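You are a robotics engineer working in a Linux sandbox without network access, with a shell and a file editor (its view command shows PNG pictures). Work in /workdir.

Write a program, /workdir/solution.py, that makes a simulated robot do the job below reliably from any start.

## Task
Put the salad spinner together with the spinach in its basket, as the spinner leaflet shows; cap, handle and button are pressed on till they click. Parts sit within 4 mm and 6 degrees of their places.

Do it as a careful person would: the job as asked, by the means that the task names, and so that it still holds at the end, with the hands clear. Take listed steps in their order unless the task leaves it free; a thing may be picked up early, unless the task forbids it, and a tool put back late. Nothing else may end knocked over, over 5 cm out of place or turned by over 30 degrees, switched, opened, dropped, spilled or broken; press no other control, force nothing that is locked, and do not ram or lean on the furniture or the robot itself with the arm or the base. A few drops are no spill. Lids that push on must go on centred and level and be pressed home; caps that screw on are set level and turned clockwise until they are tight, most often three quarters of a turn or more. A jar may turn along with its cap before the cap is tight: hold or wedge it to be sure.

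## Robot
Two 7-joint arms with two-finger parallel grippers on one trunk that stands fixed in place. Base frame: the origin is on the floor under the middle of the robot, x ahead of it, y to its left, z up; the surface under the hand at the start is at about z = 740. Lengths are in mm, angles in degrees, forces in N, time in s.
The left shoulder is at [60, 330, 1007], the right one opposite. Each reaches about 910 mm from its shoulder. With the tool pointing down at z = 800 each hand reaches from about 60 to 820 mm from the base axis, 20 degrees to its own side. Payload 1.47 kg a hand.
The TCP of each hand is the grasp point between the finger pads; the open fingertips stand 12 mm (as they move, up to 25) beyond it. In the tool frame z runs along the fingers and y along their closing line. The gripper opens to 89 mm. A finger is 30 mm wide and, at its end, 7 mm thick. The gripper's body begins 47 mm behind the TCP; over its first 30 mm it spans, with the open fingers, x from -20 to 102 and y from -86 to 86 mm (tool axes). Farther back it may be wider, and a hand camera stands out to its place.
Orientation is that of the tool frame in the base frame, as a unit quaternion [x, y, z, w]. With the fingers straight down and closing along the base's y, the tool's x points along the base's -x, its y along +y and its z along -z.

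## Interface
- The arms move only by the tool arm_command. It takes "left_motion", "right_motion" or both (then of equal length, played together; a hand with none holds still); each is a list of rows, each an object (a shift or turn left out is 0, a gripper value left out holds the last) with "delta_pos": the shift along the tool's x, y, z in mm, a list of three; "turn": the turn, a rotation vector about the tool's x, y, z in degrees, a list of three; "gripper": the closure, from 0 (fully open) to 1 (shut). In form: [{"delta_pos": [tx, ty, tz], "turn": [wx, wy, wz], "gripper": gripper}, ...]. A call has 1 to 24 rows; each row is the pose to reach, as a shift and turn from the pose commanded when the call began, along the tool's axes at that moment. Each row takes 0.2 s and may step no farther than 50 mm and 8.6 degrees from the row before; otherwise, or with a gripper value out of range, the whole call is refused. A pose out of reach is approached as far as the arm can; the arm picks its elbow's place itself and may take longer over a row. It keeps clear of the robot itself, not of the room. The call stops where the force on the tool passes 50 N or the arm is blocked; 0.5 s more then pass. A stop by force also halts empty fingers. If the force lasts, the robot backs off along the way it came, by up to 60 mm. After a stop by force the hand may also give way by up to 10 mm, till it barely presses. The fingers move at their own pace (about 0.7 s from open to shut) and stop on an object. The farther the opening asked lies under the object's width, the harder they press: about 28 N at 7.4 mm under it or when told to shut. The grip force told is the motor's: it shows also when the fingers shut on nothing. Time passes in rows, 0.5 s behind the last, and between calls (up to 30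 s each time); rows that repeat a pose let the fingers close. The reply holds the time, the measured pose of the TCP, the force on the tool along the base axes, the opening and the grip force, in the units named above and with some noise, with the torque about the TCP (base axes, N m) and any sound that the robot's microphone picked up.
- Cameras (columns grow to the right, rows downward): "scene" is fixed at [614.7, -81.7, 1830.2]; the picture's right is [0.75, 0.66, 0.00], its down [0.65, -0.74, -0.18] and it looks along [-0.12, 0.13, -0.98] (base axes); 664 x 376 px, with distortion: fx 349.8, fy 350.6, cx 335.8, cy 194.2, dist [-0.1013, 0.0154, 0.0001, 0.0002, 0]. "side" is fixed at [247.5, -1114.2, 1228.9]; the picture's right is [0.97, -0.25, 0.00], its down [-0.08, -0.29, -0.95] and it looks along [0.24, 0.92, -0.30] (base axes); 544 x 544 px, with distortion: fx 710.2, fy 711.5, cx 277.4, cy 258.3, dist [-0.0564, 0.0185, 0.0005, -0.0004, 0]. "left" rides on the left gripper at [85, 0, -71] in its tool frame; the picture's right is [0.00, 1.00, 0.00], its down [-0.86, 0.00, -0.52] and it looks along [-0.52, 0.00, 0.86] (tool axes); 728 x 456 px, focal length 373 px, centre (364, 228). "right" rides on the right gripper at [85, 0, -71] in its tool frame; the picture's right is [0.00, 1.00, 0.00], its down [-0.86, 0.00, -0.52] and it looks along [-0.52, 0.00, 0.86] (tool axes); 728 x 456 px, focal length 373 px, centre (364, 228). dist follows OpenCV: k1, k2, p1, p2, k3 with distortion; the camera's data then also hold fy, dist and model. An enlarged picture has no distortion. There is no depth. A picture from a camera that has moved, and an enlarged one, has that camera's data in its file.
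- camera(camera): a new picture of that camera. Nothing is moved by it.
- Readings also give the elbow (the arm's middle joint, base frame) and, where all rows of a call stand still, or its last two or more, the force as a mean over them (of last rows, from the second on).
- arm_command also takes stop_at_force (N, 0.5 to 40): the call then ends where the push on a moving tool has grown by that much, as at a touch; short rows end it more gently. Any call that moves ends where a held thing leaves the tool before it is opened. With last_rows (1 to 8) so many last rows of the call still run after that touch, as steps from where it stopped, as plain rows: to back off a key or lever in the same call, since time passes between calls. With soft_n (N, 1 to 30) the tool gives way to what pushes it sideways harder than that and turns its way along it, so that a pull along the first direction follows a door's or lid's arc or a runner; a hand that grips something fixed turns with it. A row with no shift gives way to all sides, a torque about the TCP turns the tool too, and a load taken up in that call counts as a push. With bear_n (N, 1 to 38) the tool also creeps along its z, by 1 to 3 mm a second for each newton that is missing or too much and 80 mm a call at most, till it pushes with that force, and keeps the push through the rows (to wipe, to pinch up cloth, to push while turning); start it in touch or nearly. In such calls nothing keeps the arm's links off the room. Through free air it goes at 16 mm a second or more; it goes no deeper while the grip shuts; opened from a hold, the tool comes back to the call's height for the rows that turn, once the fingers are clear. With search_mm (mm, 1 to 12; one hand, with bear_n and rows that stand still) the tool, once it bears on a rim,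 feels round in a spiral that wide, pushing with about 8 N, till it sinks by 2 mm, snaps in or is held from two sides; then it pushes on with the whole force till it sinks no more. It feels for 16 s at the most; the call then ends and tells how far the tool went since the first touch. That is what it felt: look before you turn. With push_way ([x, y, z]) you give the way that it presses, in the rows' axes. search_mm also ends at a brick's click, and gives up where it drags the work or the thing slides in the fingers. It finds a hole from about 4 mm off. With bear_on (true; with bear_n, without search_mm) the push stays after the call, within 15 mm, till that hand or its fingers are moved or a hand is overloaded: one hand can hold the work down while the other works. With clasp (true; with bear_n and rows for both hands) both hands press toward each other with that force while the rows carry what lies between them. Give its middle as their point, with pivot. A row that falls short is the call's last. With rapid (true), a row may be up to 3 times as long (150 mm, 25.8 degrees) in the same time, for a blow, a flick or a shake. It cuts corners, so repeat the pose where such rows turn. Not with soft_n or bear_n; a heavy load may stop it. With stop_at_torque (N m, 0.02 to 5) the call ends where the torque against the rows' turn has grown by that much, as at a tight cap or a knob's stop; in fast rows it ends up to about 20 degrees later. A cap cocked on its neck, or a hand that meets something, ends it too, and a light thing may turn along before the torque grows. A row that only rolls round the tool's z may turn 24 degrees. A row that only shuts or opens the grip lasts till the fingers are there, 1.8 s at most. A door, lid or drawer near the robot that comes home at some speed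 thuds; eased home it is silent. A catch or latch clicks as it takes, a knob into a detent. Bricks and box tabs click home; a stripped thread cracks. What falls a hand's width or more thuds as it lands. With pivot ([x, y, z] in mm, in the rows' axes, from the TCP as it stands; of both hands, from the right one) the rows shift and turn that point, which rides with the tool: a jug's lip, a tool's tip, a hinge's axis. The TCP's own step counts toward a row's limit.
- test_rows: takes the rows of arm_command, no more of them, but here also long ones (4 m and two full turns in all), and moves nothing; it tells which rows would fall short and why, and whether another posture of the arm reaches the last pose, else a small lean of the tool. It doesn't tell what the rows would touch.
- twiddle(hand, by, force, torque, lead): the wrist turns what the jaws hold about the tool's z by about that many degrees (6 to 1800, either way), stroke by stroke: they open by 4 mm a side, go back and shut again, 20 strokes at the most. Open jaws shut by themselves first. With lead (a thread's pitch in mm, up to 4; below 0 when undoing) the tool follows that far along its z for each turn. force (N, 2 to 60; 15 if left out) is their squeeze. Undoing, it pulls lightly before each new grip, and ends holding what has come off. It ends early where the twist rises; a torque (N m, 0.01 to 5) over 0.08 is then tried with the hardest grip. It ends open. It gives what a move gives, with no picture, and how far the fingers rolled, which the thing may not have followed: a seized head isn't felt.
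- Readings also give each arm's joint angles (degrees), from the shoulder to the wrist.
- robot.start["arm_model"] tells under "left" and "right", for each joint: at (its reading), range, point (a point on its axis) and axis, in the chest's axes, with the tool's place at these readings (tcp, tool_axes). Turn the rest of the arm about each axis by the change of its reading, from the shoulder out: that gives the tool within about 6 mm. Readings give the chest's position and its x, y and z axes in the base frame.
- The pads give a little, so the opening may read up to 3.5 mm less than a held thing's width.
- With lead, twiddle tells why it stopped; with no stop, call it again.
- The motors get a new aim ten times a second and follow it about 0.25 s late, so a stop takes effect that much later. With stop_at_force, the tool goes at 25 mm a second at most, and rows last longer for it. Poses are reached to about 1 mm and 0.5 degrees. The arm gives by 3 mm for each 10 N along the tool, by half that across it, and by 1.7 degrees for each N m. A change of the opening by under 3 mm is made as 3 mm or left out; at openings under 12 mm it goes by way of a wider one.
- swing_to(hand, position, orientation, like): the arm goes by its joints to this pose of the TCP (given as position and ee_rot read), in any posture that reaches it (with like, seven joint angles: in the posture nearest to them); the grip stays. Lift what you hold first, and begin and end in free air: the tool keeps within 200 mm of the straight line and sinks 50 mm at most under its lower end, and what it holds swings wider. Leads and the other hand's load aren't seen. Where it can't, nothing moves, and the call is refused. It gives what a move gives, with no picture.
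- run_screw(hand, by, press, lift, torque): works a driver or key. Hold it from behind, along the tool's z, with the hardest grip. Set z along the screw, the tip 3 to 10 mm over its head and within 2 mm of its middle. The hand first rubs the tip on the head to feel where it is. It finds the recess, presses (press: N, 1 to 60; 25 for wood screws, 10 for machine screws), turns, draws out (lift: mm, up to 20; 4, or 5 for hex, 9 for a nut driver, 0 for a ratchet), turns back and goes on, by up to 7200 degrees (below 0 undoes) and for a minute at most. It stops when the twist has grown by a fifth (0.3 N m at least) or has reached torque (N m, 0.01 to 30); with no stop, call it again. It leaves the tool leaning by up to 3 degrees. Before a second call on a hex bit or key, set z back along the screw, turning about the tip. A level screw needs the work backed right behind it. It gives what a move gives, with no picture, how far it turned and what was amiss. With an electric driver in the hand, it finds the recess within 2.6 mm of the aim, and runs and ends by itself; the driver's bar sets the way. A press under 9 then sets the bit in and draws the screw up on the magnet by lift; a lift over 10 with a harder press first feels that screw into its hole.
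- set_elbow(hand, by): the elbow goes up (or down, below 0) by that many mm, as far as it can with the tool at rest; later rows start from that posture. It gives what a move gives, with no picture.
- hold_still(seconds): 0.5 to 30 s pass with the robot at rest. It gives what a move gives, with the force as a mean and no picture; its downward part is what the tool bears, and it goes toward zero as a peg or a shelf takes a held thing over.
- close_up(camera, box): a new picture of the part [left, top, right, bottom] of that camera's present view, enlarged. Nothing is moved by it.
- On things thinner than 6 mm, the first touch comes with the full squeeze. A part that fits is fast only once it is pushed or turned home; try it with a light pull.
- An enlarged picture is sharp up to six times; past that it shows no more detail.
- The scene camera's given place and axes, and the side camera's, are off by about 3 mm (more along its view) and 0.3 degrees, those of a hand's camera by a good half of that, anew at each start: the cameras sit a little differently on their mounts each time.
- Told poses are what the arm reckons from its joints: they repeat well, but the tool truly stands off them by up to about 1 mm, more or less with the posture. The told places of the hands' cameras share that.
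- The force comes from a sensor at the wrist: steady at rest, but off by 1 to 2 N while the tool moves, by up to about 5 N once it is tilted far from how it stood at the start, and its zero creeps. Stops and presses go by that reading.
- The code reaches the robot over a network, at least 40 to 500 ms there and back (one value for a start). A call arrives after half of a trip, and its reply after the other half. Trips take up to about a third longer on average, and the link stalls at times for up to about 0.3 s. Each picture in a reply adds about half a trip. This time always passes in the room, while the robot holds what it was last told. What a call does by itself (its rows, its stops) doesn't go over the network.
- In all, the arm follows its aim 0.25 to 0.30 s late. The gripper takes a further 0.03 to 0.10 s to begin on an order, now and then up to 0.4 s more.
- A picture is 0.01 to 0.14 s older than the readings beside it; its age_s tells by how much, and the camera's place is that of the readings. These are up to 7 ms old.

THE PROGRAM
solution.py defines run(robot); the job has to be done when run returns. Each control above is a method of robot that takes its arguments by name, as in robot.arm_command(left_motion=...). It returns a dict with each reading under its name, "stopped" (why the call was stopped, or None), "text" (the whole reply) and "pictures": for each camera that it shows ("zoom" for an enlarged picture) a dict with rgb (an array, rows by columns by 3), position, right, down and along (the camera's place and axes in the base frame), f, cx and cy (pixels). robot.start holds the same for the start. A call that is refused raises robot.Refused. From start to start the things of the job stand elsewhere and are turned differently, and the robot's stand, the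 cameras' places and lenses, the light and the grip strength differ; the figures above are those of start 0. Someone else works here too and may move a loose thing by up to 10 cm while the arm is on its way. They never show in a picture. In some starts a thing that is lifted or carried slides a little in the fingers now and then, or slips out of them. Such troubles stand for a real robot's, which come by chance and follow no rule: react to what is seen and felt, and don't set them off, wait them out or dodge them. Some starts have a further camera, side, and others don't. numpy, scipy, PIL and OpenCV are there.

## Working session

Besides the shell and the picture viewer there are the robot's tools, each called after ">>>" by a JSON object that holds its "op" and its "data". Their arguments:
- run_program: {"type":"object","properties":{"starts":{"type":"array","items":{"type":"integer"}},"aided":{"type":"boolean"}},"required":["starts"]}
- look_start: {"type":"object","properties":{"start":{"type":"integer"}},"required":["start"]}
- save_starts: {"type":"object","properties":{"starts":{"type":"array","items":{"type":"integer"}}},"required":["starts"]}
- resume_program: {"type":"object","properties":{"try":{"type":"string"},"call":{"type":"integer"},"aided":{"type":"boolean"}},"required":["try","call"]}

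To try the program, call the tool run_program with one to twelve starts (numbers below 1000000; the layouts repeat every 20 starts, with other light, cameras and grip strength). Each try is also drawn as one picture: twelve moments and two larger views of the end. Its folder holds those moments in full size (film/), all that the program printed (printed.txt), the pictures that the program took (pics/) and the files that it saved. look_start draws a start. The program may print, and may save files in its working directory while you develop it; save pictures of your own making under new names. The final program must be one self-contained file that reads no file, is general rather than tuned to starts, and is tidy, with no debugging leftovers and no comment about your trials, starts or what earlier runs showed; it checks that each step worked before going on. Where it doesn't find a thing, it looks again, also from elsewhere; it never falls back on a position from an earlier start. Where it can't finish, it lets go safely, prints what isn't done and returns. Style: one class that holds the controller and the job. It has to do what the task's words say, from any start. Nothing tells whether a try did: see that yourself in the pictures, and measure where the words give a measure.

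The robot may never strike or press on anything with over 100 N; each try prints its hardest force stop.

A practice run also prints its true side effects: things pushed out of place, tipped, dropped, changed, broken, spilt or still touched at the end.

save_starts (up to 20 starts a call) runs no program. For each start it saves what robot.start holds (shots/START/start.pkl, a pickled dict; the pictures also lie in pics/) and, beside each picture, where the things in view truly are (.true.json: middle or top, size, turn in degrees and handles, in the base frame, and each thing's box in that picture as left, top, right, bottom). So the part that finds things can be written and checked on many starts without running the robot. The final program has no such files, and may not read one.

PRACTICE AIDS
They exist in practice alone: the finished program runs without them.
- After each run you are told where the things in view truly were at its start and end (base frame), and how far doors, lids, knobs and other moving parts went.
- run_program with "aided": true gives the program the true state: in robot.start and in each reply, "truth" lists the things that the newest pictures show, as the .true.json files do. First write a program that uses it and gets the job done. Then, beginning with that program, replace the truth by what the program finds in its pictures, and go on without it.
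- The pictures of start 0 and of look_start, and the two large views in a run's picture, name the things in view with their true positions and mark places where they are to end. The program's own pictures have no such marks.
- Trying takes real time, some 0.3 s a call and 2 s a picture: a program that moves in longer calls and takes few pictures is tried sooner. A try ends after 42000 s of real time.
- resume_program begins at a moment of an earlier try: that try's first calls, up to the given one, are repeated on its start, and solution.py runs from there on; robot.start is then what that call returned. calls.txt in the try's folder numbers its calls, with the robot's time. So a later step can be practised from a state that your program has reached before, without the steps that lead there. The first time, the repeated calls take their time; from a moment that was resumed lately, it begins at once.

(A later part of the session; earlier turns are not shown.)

View /workdir/v.png

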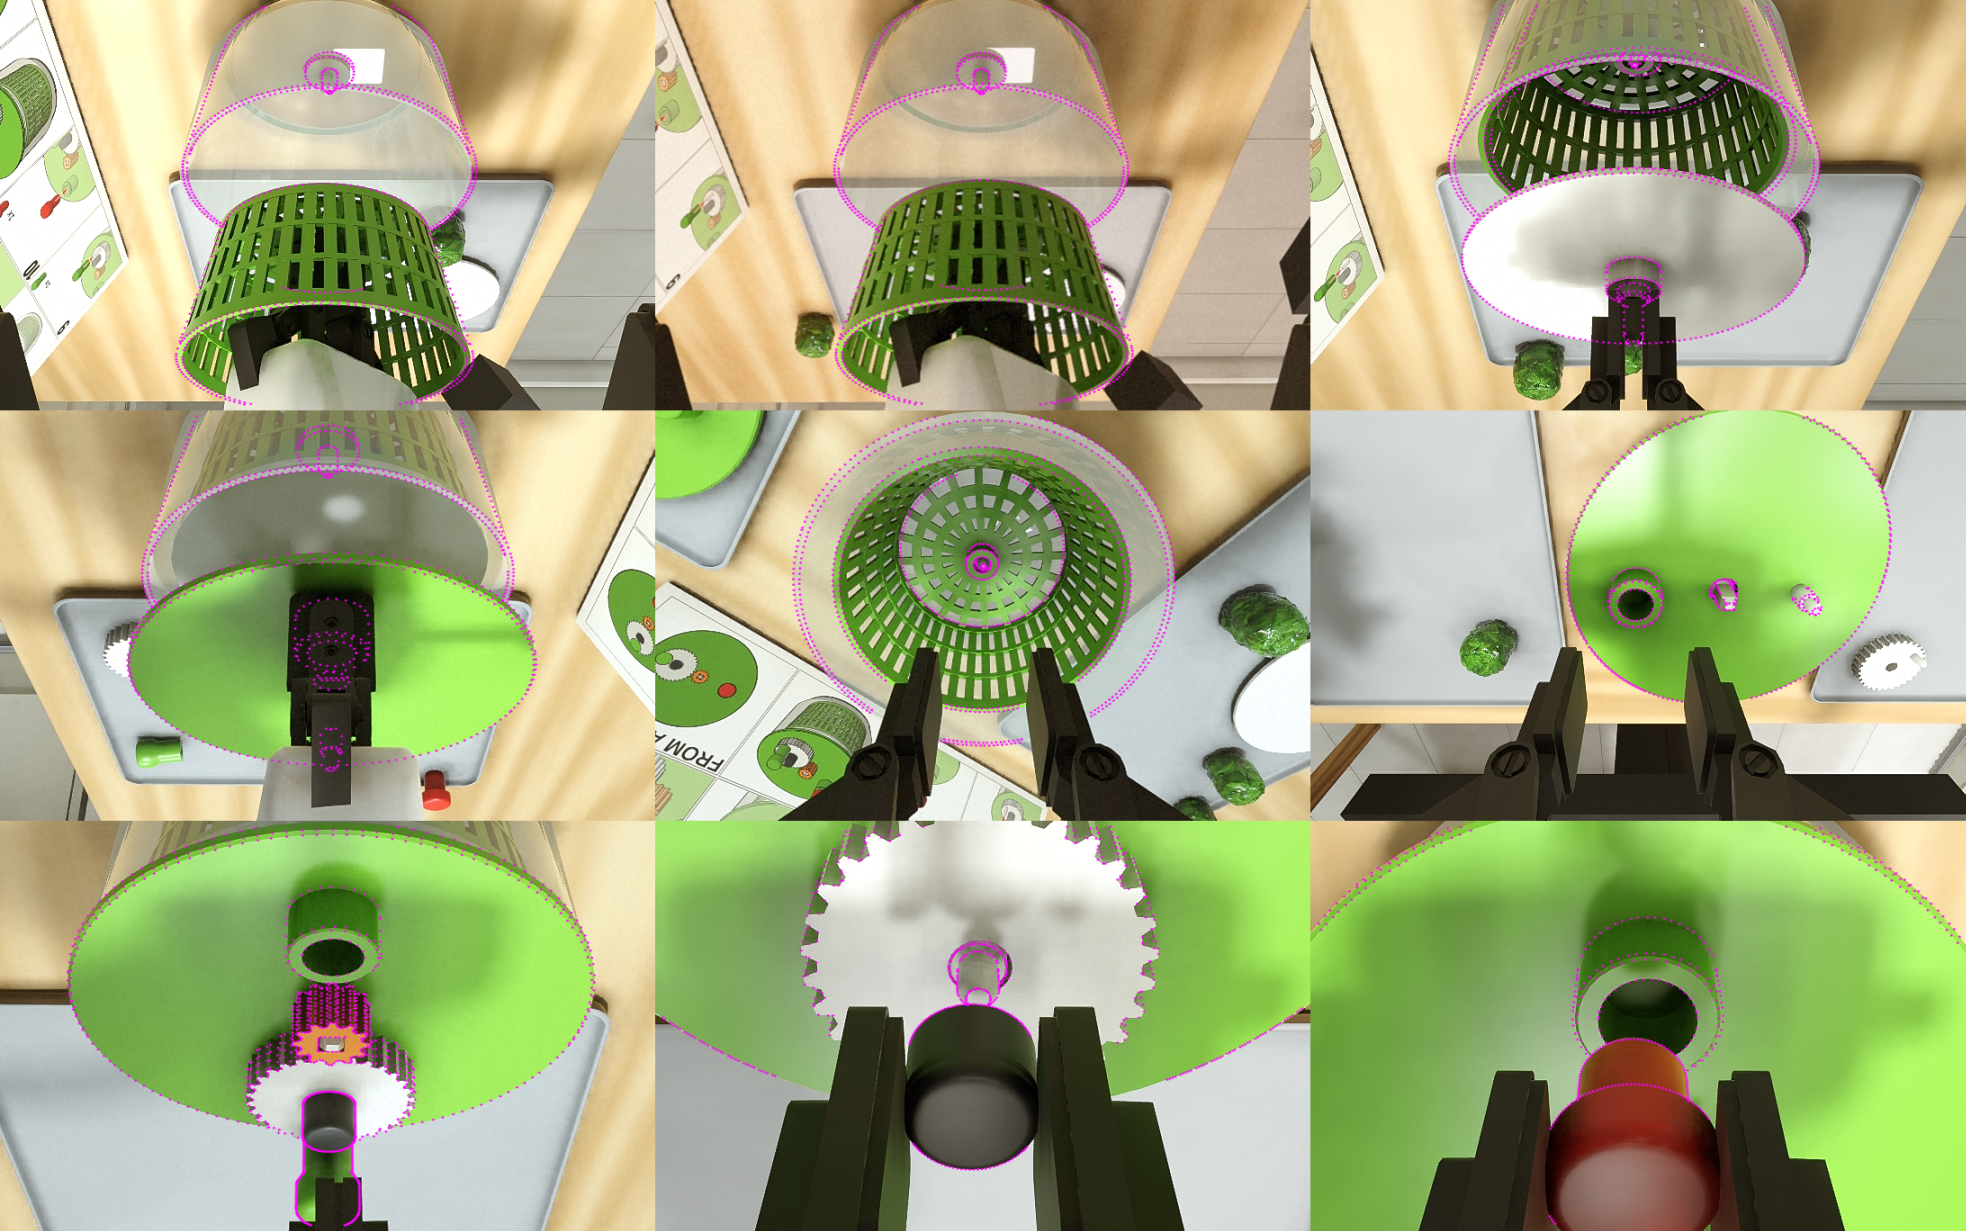

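```bash
cd /workdir && ls && cat models.py && cat dev.py
```

```text
body.py
built.py
bundle.py
dev.py
exp_left.py
lib2.py
lib_explore.py
m_scene0.png
m_scene1.png
m_side0.png
m_side1.png
measure.py
mk.sh
models.py
mont.py
pics
runs
shots
solution.py
src
start0
t1.out
t1.py
t2.py
t3.py
t4.py
t5.py
t6.py
t7.py
v.png
v2.png
v3.png
v4.png
from dev import *
def arc(r,z,f,n=5): return [(r-f+f*np.cos(a),z-f+f*np.sin(a)) for a in np.linspace(0,np.pi/2,n)]
M={
'wheel':(dict(tip=30.7,root=28.1,tw=0.89,rw=1.96,h=13,hole=5.47,pr=3.5,px=21,ph=27,pc=2.6,pt=2),
  lambda p:[loft([(0,0),(p.tip,0),(p.tip,p.h),(0,p.h)],cogs(30,p.root/p.tip,p.tw/p.tip,p.rw/p.tip)),loft([(p.hole+2,p.h),(p.hole,p.h),(p.hole,0)],solid=False),
            loft([(p.pr+2,p.h),(p.pr,p.h),(p.pr,p.ph-p.pc),(p.pt,p.ph),(0,p.ph)],at=(p.px,0))]),
'gear':(dict(tip=13,root=10.4,tw=0.92,rw=1.8,h=16,sq=4.45),
  lambda p:[loft([(0,0),(p.tip,0),(p.tip,p.h),(0,p.h)],cogs(12,p.root/p.tip,p.tw/p.tip,p.rw/p.tip)),loft([(p.sq+2,p.h),(p.sq,p.h),(p.sq,0)],SQUARE,solid=False)]),
'cap':(dict(r=9.5,h=15,f=2.01),lambda p:[loft([(0,0),(p.r,0),*arc(p.r,p.h,p.f),(0,p.h)])]),
'button':(dict(r=13,h=30,f=2.7,hz=20,s=9,c=2.7,cr=7),lambda p:[loft([(0,0),(p.cr,0),(p.s,p.c),(p.s,p.hz),(p.r,p.hz),*arc(p.r,p.h,p.f),(0,p.h)])]),
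'handle':(dict(r=11.5,h=36,f=4,z1=18.6,z2=22.8,s=9),lambda p:[loft([(0,0),(p.s,0),(p.s,p.z1),(p.r,p.z2),*arc(p.r,p.h,p.f),(0,p.h)])]),
'lid':(dict(r=89,l0=79,l1=81,z0=6,h=10,c=1.0,hole=7.8,sx=-50,so=14.5,si=9.5,sh=26,sc=0.8,ax=42,ar=5,ah=24,pr=3.5,ph=33,pc=2.5,pt=2),
  lambda p:[loft([(p.hole,p.z0),(p.l0,0),(p.l1,4),(p.l1,p.z0),(p.r,p.z0),(p.r,p.h-p.c),(p.r-p.c,p.h),(p.hole,p.h),(p.hole,p.z0)],ring(96)),
            loft([(p.so+2,p.h),(p.so,p.h),(p.so,p.sh-p.sc),(p.so-p.sc,p.sh),(p.si,p.sh),(p.si,p.h)],at=(p.sx,0)),
            loft([(p.ar+2,p.h),(p.ar,p.h),(p.ar,p.ah),(p.pr,p.ah),(p.pr,p.ph-p.pc),(p.pt,p.ph),(0,p.ph)],at=(p.ax,0))]),
'disc':(dict(r=75,l0=67.4,l1=69.3,z0=6,h=8,hr=12,hh=18,jr=7,jh=23,jc=1,sq=4,sh=39,st=2,top=43),
  lambda p:[loft([(0,0),(p.l0,0),(p.l1,4),(p.l1,p.z0),(p.r,p.z0),(p.r,p.h),(p.hr,p.h),(p.hr,p.hh),(p.jr,p.hh),(p.jr,p.jh-p.jc),(p.jr-p.jc,p.jh),(0,p.jh)],ring(96)),
            loft([(p.sq,p.jh),(p.sq,p.sh),(p.st,p.top),(0,p.top)],SQUARE)]),
'basket':(dict(r0=58,ro=74,ri=71,h=72,hb=66,rb=73,ho=10.5,hi=5.7,hh=14.3,f=3),
  lambda p:[loft([(p.hi,0),(p.r0,0),(p.rb,p.hb),(p.ro,p.h),(p.ri,p.h),(p.r0-2.5,p.f),(p.ho,p.f),(p.ho,p.hh),(p.hi,p.hh),(p.hi,0)],ring(96))]),
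'bowl':(dict(r0=64,r1=71,z1=10,ro=86,ri=83.5,h=95,dr=16,dz=4,dh=8,pr=5,ph=24,pc=5.2,pt=1.5),
  lambda p:[loft([(0,0),(p.r0,0),(p.r1,p.z1),(p.ro,p.h),(p.ri,p.h),(p.ri-1,p.h-6)],ring(96),solid=False),loft([(0,p.dz),(p.dr,p.dz),(p.dr,p.dh),(p.pr,p.dh),(p.pr,p.ph-p.pc),(p.pt,p.ph),(0,p.ph)])]),
'spinach':(dict(r=20,h=40,f=6),lambda p:[loft([(0,0),(p.r-p.f,0),(p.r,p.f),(p.r,p.h-p.f),(p.r-p.f,p.h),(0,p.h)])]),
}
S={k:fn(Record(**d)) for k,(d,fn) in M.items()}
def loadx(f):
    d=pickle.load(open(f,'rb')); v=make_view(d,d.get('tool'),d.get('opening') or 0); v.truth=d.get('truth') or []; return v
def tpose(t):
    k=t['name'].split()[-1]; c=np.array(t['centre']); h={'lid':33,'disc':43,'wheel':27}.get(k,t['size'][2])
    return upright([c[0],c[1],(c[2]-h/2+t['foot_top_z'][0]+t['foot_top_z'][1]-h)/3],t['yaw'])
def tp(v):
    return {t['name'].split()[-1]:tpose(t) for t in v.truth if t['name'].split()[-1] in M and t['tilt']<3}
import glob,pickle,json,sys
_src=''.join(open(f).read() for f in sorted(glob.glob('/workdir/src/[a-y]_*.py')))
exec(compile(_src,'/workdir/built.py','exec'))
open('/workdir/built.py','w').write(_src)
np.set_printoptions(precision=2,suppress=True,linewidth=200)
def load(f): return make_view(pickle.load(open(f,'rb')))
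def overlay(view,items,others=(),gamma=0.8,s=1):
    im=(255*(view.rgb/255)**gamma).astype(np.uint8)[:,:,::-1].copy()
    if s!=1: im=cv2.resize(im,None,fx=s,fy=s,interpolation=cv2.INTER_CUBIC)
    for shape,pose in items:
        P,_=contour(view,shape,pose,others)
        for q in (project(view,apply(pose,P))+0.5)*s-0.5: cv2.circle(im,(int(round(q[0]*8)),int(round(q[1]*8))),5,(255,0,255),-1,cv2.LINE_AA,3)
    return im
def sheet(ims,out,cols=3,scale=1):
    h=max(i.shape[0] for i in ims); w=max(i.shape[1] for i in ims)
    W=np.zeros((h*((len(ims)+cols-1)//cols),w*cols,3),np.uint8)
    for k,i in enumerate(ims): W[k//cols*h:k//cols*h+i.shape[0],k%cols*w:k%cols*w+i.shape[1]]=i
    if scale!=1: W=cv2.resize(W,None,fx=scale,fy=scale,interpolation=cv2.INTER_AREA)
    cv2.imwrite(out,W)
```

```bash
cd /workdir && cat src/a_geometry.py src/b_shapes.py src/d_vision.py
```

```text
from types import SimpleNamespace as Record

import cv2
import numpy as np
from scipy import ndimage
from scipy.spatial.transform import Rotation

# ------------------------------------------------------------------ geometry

X, Y, Z = np.eye(3)


def unit(v):
    return v / np.maximum(np.linalg.norm(v, axis=-1, keepdims=True), 1e-12)


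def turn(vector):
    """Rotation matrix of a rotation vector in degrees."""
    return Rotation.from_rotvec(vector, degrees=True).as_matrix()


def turn_of(matrix):
    return Rotation.from_matrix(matrix[:3, :3]).as_rotvec(degrees=True)


def frame(place=(0, 0, 0), axes=np.eye(3)):
    pose = np.eye(4)
    pose[:3, :3], pose[:3, 3] = axes, place
    return pose


def upright(place, yaw=0.0):
    return frame(place, turn(yaw * Z))


def inverse(pose):
    return frame(-pose[:3, :3].T @ pose[:3, 3], pose[:3, :3].T)


def apply(pose, points):
    return np.asarray(points, float) @ pose[:3, :3].T + pose[:3, 3]


def shifted(pose, by):
    return frame(pose[:3, 3] + by, pose[:3, :3])


def bearing(v):
    return np.degrees(np.arctan2(v[1], v[0]))


def heading(angle):
    return np.array([np.cos(np.radians(angle)), np.sin(np.radians(angle)), 0.0])


def wrap(angle, period=360.0):
    return (angle + period / 2) % period - period / 2


def lean(pose):
    """Angle between a thing's own axis and the vertical."""
    return np.degrees(np.arccos(np.clip(pose[2, 2], -1, 1)))


def apart(a, b):
    """Level distance between two poses."""
    return np.linalg.norm(a[:2, 3] - b[:2, 3])


# -------------------------------------------------------------- shape models

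GRAIN = 0.25


def ring(sides, start=0.0):
    return np.array([heading(start + 360 * i / sides)[:2] for i in range(sides)])


def cogs(teeth, root, tip_width, root_width):
    """Outline of a gear of tip radius 1 that has a tooth on its x axis."""
    tooth = np.array([[root, -root_width], [1, -tip_width], [1, tip_width], [root, root_width]])
    return np.vstack([tooth @ turn(360 * i / teeth * Z)[:2, :2].T for i in range(teeth)])


SQUARE = ring(4, 45) * np.sqrt(2)


def loft(profile, outline=ring(48), at=(0, 0), spacing=0.6, solid=True):
    """A body swept from an outline, scaled by a profile of (radius, height) that runs up its outside.

    It holds points along all edges of its mesh with the normals of the two faces that meet there,
    and a raster of its section for tests of what it hides."""
    profile, centre = np.array(profile, float), np.array([*at, 0.0])
    grid = np.dstack([profile[:, :1] * outline[:, 0], profile[:, :1] * outline[:, 1],
                      np.repeat(profile[:, 1:], len(outline), 1)])
    beside = np.roll(grid, -1, 1)
    normals = unit(np.cross(beside[1:] - grid[:-1], grid[1:] - beside[:-1]))
    edges = [(grid[1:-1], beside[1:-1], normals[:-1], normals[1:]),
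             (grid[:-1], grid[1:], np.roll(normals, 1, 1), normals)]
    start, end, one, other = (np.vstack([e[k].reshape(-1, 3) for e in edges]) for k in range(4))
    count = np.ceil(np.linalg.norm(end - start, axis=1) / spacing).astype(int)
    edge = np.repeat(np.arange(len(count)), count)
    share = np.concatenate([(np.arange(n) + 0.5) / max(n, 1) for n in count])[:, None]
    floor = profile[:, 1].min()
    corners = np.round((profile - [0, floor]) / GRAIN).astype(np.int32)
    section = cv2.fillPoly(np.zeros(corners.max(0)[::-1] + 2, np.uint8), [corners], int(solid))
    dense = np.vstack([np.linspace(a, b, 12) for a, b in zip(outline, np.roll(outline, -1, 0))])
    return Record(points=start[edge] + share * (end - start)[edge] + centre, along=unit(end - start)[edge],
                  one=one[edge], other=other[edge], centre=centre, floor=floor,
                  section=cv2.erode(section, np.ones((3, 3), np.uint8)) > 0,
                  angles=np.arctan2(dense[:, 1], dense[:, 0]), radii=np.linalg.norm(dense, axis=1))


def inside(body, points):
    local = points - body.centre
    row = np.round((local[..., 2] - body.floor) / GRAIN).astype(int)
    reach = np.hypot(local[..., 0], local[..., 1])
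    near = (row >= 0) & (row < body.section.shape[0]) & (reach < body.section.shape[1] * GRAIN * body.radii.max())
    scale = np.interp(np.arctan2(local[near][:, 1], local[near][:, 0]), body.angles, body.radii, period=2 * np.pi)
    column = np.minimum(np.round(reach[near] / scale / GRAIN).astype(int), body.section.shape[1] - 1)
    near[near] = body.section[row[near], column]
    return near


def fingertip(opening):
    """How far the fingertips stand beyond the TCP."""
    return np.sqrt(55.0 ** 2 - (opening / 2 - 9) ** 2) - 30.0


def finger_boxes(opening):
    """The finger on the tool's +y side as boxes (low corner, high corner)."""
    half, tip = opening / 2, fingertip(opening)
    return np.array([[[-15.5, half, tip - 40], [15.5, half + 6.5, tip]],
                     [[-9, half + 6, tip - 55], [9, half + 14, tip - 8]],
                     [[-14, half + 1, tip - 75], [14, half + 17, tip - 40]]])


def hidden(view, points, bodies):
    """Which points the given (shape, pose) pairs or the fingers hide from a view."""
    steps = np.concatenate([np.arange(0.8, 20, 0.8), np.arange(20, 130, 1.8)])
    rays = points[:, None] + unit(view.origin - points)[:, None] * steps[:, None]
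    covered = np.zeros(len(points), bool)
    for shape, pose in bodies:
        local = apply(inverse(pose), rays)
        for body in shape:
            covered |= inside(body, local).any(1)
    return covered | behind_fingers(view, points)


def behind_fingers(view, points, margin=1.2):
    covered = np.zeros(points.shape[:-1], bool)
    if view.tool is None:
        return covered
    eye = apply(inverse(view.tool), view.origin)
    way = apply(inverse(view.tool), points) - eye + 1e-6
    for box in finger_boxes(view.opening):
        for side in (1, -1):
            low, high = np.sort(box * [1, side, 1], 0)
            a, b = (low - margin - eye) / way, (high + margin - eye) / way
            enter, leave = np.minimum(a, b).max(-1), np.maximum(a, b).min(-1)
            covered |= (enter < leave) & (enter < 1) & (leave > 0)
    return covered


def contour(view, shape, pose, others=(), most=500):
    """The points of a shape's outlines and creases that a view shows, and their directions."""
    eye = apply(inverse(pose), view.origin)
    points, along = [], []
    for body in shape:
        sight = unit(eye - body.points)
        a, b = (sight * body.one).sum(1), (sight * body.other).sum(1)
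        sharp = (body.one * body.other).sum(1) < 0.78
        keep = (a * b < 0) | (sharp & (a > 0.1) & (b > 0.1))
        points.append(body.points[keep])
        along.append(body.along[keep])
    points, along = np.vstack(points), np.vstack(along)
    shown = np.flatnonzero(in_picture(view, project(view, apply(pose, points)), 6))
    shown = shown[np.linspace(0, len(shown) - 1, min(len(shown), most)).astype(int)]
    shown = shown[~hidden(view, apply(pose, points[shown]), [(shape, pose), *others])]
    return points[shown], along[shown]


# -------------------------------------------------------------------- vision

def make_view(picture, tool=None, opening=0.0):
    """A picture with its camera; for a hand's camera also the tool's pose and the opening."""
    u, _, vt = np.linalg.svd(np.array([picture[k] for k in ('right', 'down', 'along')]))
    return Record(rgb=np.ascontiguousarray(picture['rgb'][..., :3], np.float32), axes=u @ vt,
                  origin=np.array(picture['position'], float), tool=tool, opening=opening,
                  focal=np.array([picture['f'], picture.get('fy', picture['f'])]),
                  centre=np.array([picture['cx'], picture['cy']]) - 0.5,
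                  dist=picture.get('dist'), tensors={})


def project(view, points):
    local = (points - view.origin) @ view.axes.T
    flat = local[..., :2] / np.maximum(local[..., 2:], 1.0)
    if view.dist is not None:
        r2 = np.minimum((flat ** 2).sum(-1, keepdims=True), 2.5)
        flat = flat * (1 + view.dist[0] * r2 + view.dist[1] * r2 ** 2)
    return flat * view.focal + view.centre


def in_picture(view, pixels, border=1):
    rows, columns = view.rgb.shape[:2]
    return ((pixels >= border) & (pixels <= [columns - 1 - border, rows - 1 - border])).all(-1)


def pixels_per_mm(view, point):
    return view.focal[0] / max((point - view.origin) @ view.axes[2], 1.0)


def sample(image, pixels):
    """Bilinear samples of an image at pixels of any shape."""
    flat = pixels.reshape(-1, 2).astype(np.float32)
    padded = np.resize(flat, (-(-len(flat) // 1024), 1024, 2)) if len(flat) else np.zeros((1, 1024, 2), np.float32)
    values = cv2.remap(image, padded, None, cv2.INTER_LINEAR, borderMode=cv2.BORDER_REPLICATE)
    return values.reshape(-1, *image.shape[2:])[:len(flat)].reshape(*pixels.shape[:-1], *image.shape[2:])


def smooth(view, blur):
    """The picture, blurred, on a scale that gives edges in the shade their due."""
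    return cv2.GaussianBlur(16 * np.sqrt(view.rgb + 8), (0, 0), blur)


def tensor(view, blur):
    """Products of the colour gradients: xx, xy, yy."""
    blur = round(max(blur, 0.8) * 4) / 4
    if blur not in view.tensors:
        gy, gx = np.gradient(smooth(view, blur) * blur, axis=(0, 1))
        view.tensors[blur] = np.dstack([(gx * gx).sum(2), (gx * gy).sum(2), (gy * gy).sum(2)]).astype(np.float32)
    return view.tensors[blur]


def edge_normals(view, points, along):
    way = unit(project(view, points + 0.1 * along) - project(view, points))
    return np.stack([-way[..., 1], way[..., 0]], -1)


def edge_score(view, points, along, blur, faint=2.0):
    """How well the picture's edges run along the given ones (about -1 to 1), averaged over the last axis."""
    pixels, n = project(view, points), edge_normals(view, points, along)
    t = sample(tensor(view, blur), pixels)
    total = t[..., 0] + t[..., 2]
    across = t[..., 0] * n[..., 0] ** 2 + 2 * t[..., 1] * n[..., 0] * n[..., 1] + t[..., 2] * n[..., 1] ** 2
    strength = np.sqrt(total) / (np.sqrt(total) + faint)
    score = strength * (2 * (across / (total + 1e-6)) ** 2 - 0.75) / 1.25
    return np.where(in_picture(view, pixels), score, 0).mean(-1)


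def nearest_edges(view, image, pixels, normals, reach):
    """Offset along each normal to the clearest edge within reach, and that edge's strength."""
    offsets = np.arange(-np.ceil(reach) - 2, np.ceil(reach) + 3)
    line = pixels[:, None] + normals[:, None] * offsets[:, None]
    side = 1.5 * normals[:, None, ::-1] * [1, -1]
    colours = (sample(image, line - side) + sample(image, line) + sample(image, line + side)) / 3
    slope = np.linalg.norm(colours[:, 2:] - colours[:, :-2], axis=2) / 2
    before, middle, after = slope[:, :-2], slope[:, 1:-1], slope[:, 2:]
    crest = (middle >= before) & (middle > after) & in_picture(view, line[:, 2:-2])
    merit = crest * np.sqrt(middle) * np.exp(-0.7 * (offsets[2:-2] / reach) ** 2)
    row, best = np.arange(len(pixels)), merit.argmax(1)
    a, b, c = before[row, best], middle[row, best], after[row, best]
    fraction = np.clip(0.5 * (a - c) / np.minimum(a - 2 * b + c, -1e-6), -0.5, 0.5)
    return offsets[2:-2][best] + fraction, b * crest[row, best]


def nudged(pose, change, axes):
    """A pose shifted along and turned about the given axes, at its own origin."""
    return frame(pose[:3, 3] + axes @ change[:3], turn(axes @ change[3:]) @ pose[:3, :3])


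def fit(views, shape, guess, spread, others=(), axes=np.eye(3), reach=2.5):
    """Fit a shape to the edges in some views.

    spread: how far the guess may be off (three shifts, three turns, in the given axes); reach: how far
    from the guess, in mm, edges are sought. Returns the pose and the share of the contour that was found."""
    spread = np.maximum(np.array(spread, float), 1e-4)
    images = [smooth(view, 1.0) for view in views]
    change, found = np.zeros(6), 0.0
    for narrowing in (1, 0.7, 0.45, 0.3, 0.2, 0.12, 0.08):
        pose = nudged(guess, change, axes)
        slopes, gaps, trust, spans = [], [], [], []
        for view, image in zip(views, images):
            points, along = contour(view, shape, pose, others)
            if len(points) < 12:
                continue
            world = apply(pose, points)
            pixels, normals = project(view, world), edge_normals(view, world, along @ pose[:3, :3].T)
            span = max(2.5, reach * narrowing * pixels_per_mm(view, world.mean(0)))
            gap, strength = nearest_edges(view, image, pixels, normals, span)
            probes = [apply(nudged(guess, change + 0.01 * step, axes), points) for step in np.eye(6)]
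            slopes.append(np.stack([((project(view, p) - pixels) * normals).sum(1) / 0.01 for p in probes], 1))
            gaps.append(gap)
            trust.append(np.clip((strength - 0.5) / 2.0, 0, 1))
            spans.append(np.full(len(gap), span))
        if not gaps:
            return Record(pose=guess, found=0.0, doubt=spread)
        slopes, gaps, trust, spans = np.vstack(slopes), np.hstack(gaps), np.hstack(trust), np.hstack(spans)
        step = np.zeros(6)
        for cut in (1.5, 1.0, 0.7, 0.7):
            miss = gaps - slopes @ step
            weight = trust * np.clip(1 - (miss / (cut * spans)) ** 2, 0, 1) ** 2 / spans ** 2
            normal = slopes.T @ (slopes * weight[:, None]) + np.diag(spread ** -2)
            step = np.linalg.solve(normal, slopes.T @ (weight * gaps) - change / spread ** 2)
        change += step
        found = np.mean((np.abs(gaps - slopes @ step) < 0.55 * spans) & (trust > 0.3))
    return Record(pose=nudged(guess, change, axes), found=found, doubt=np.sqrt(np.diag(np.linalg.inv(normal))))
```

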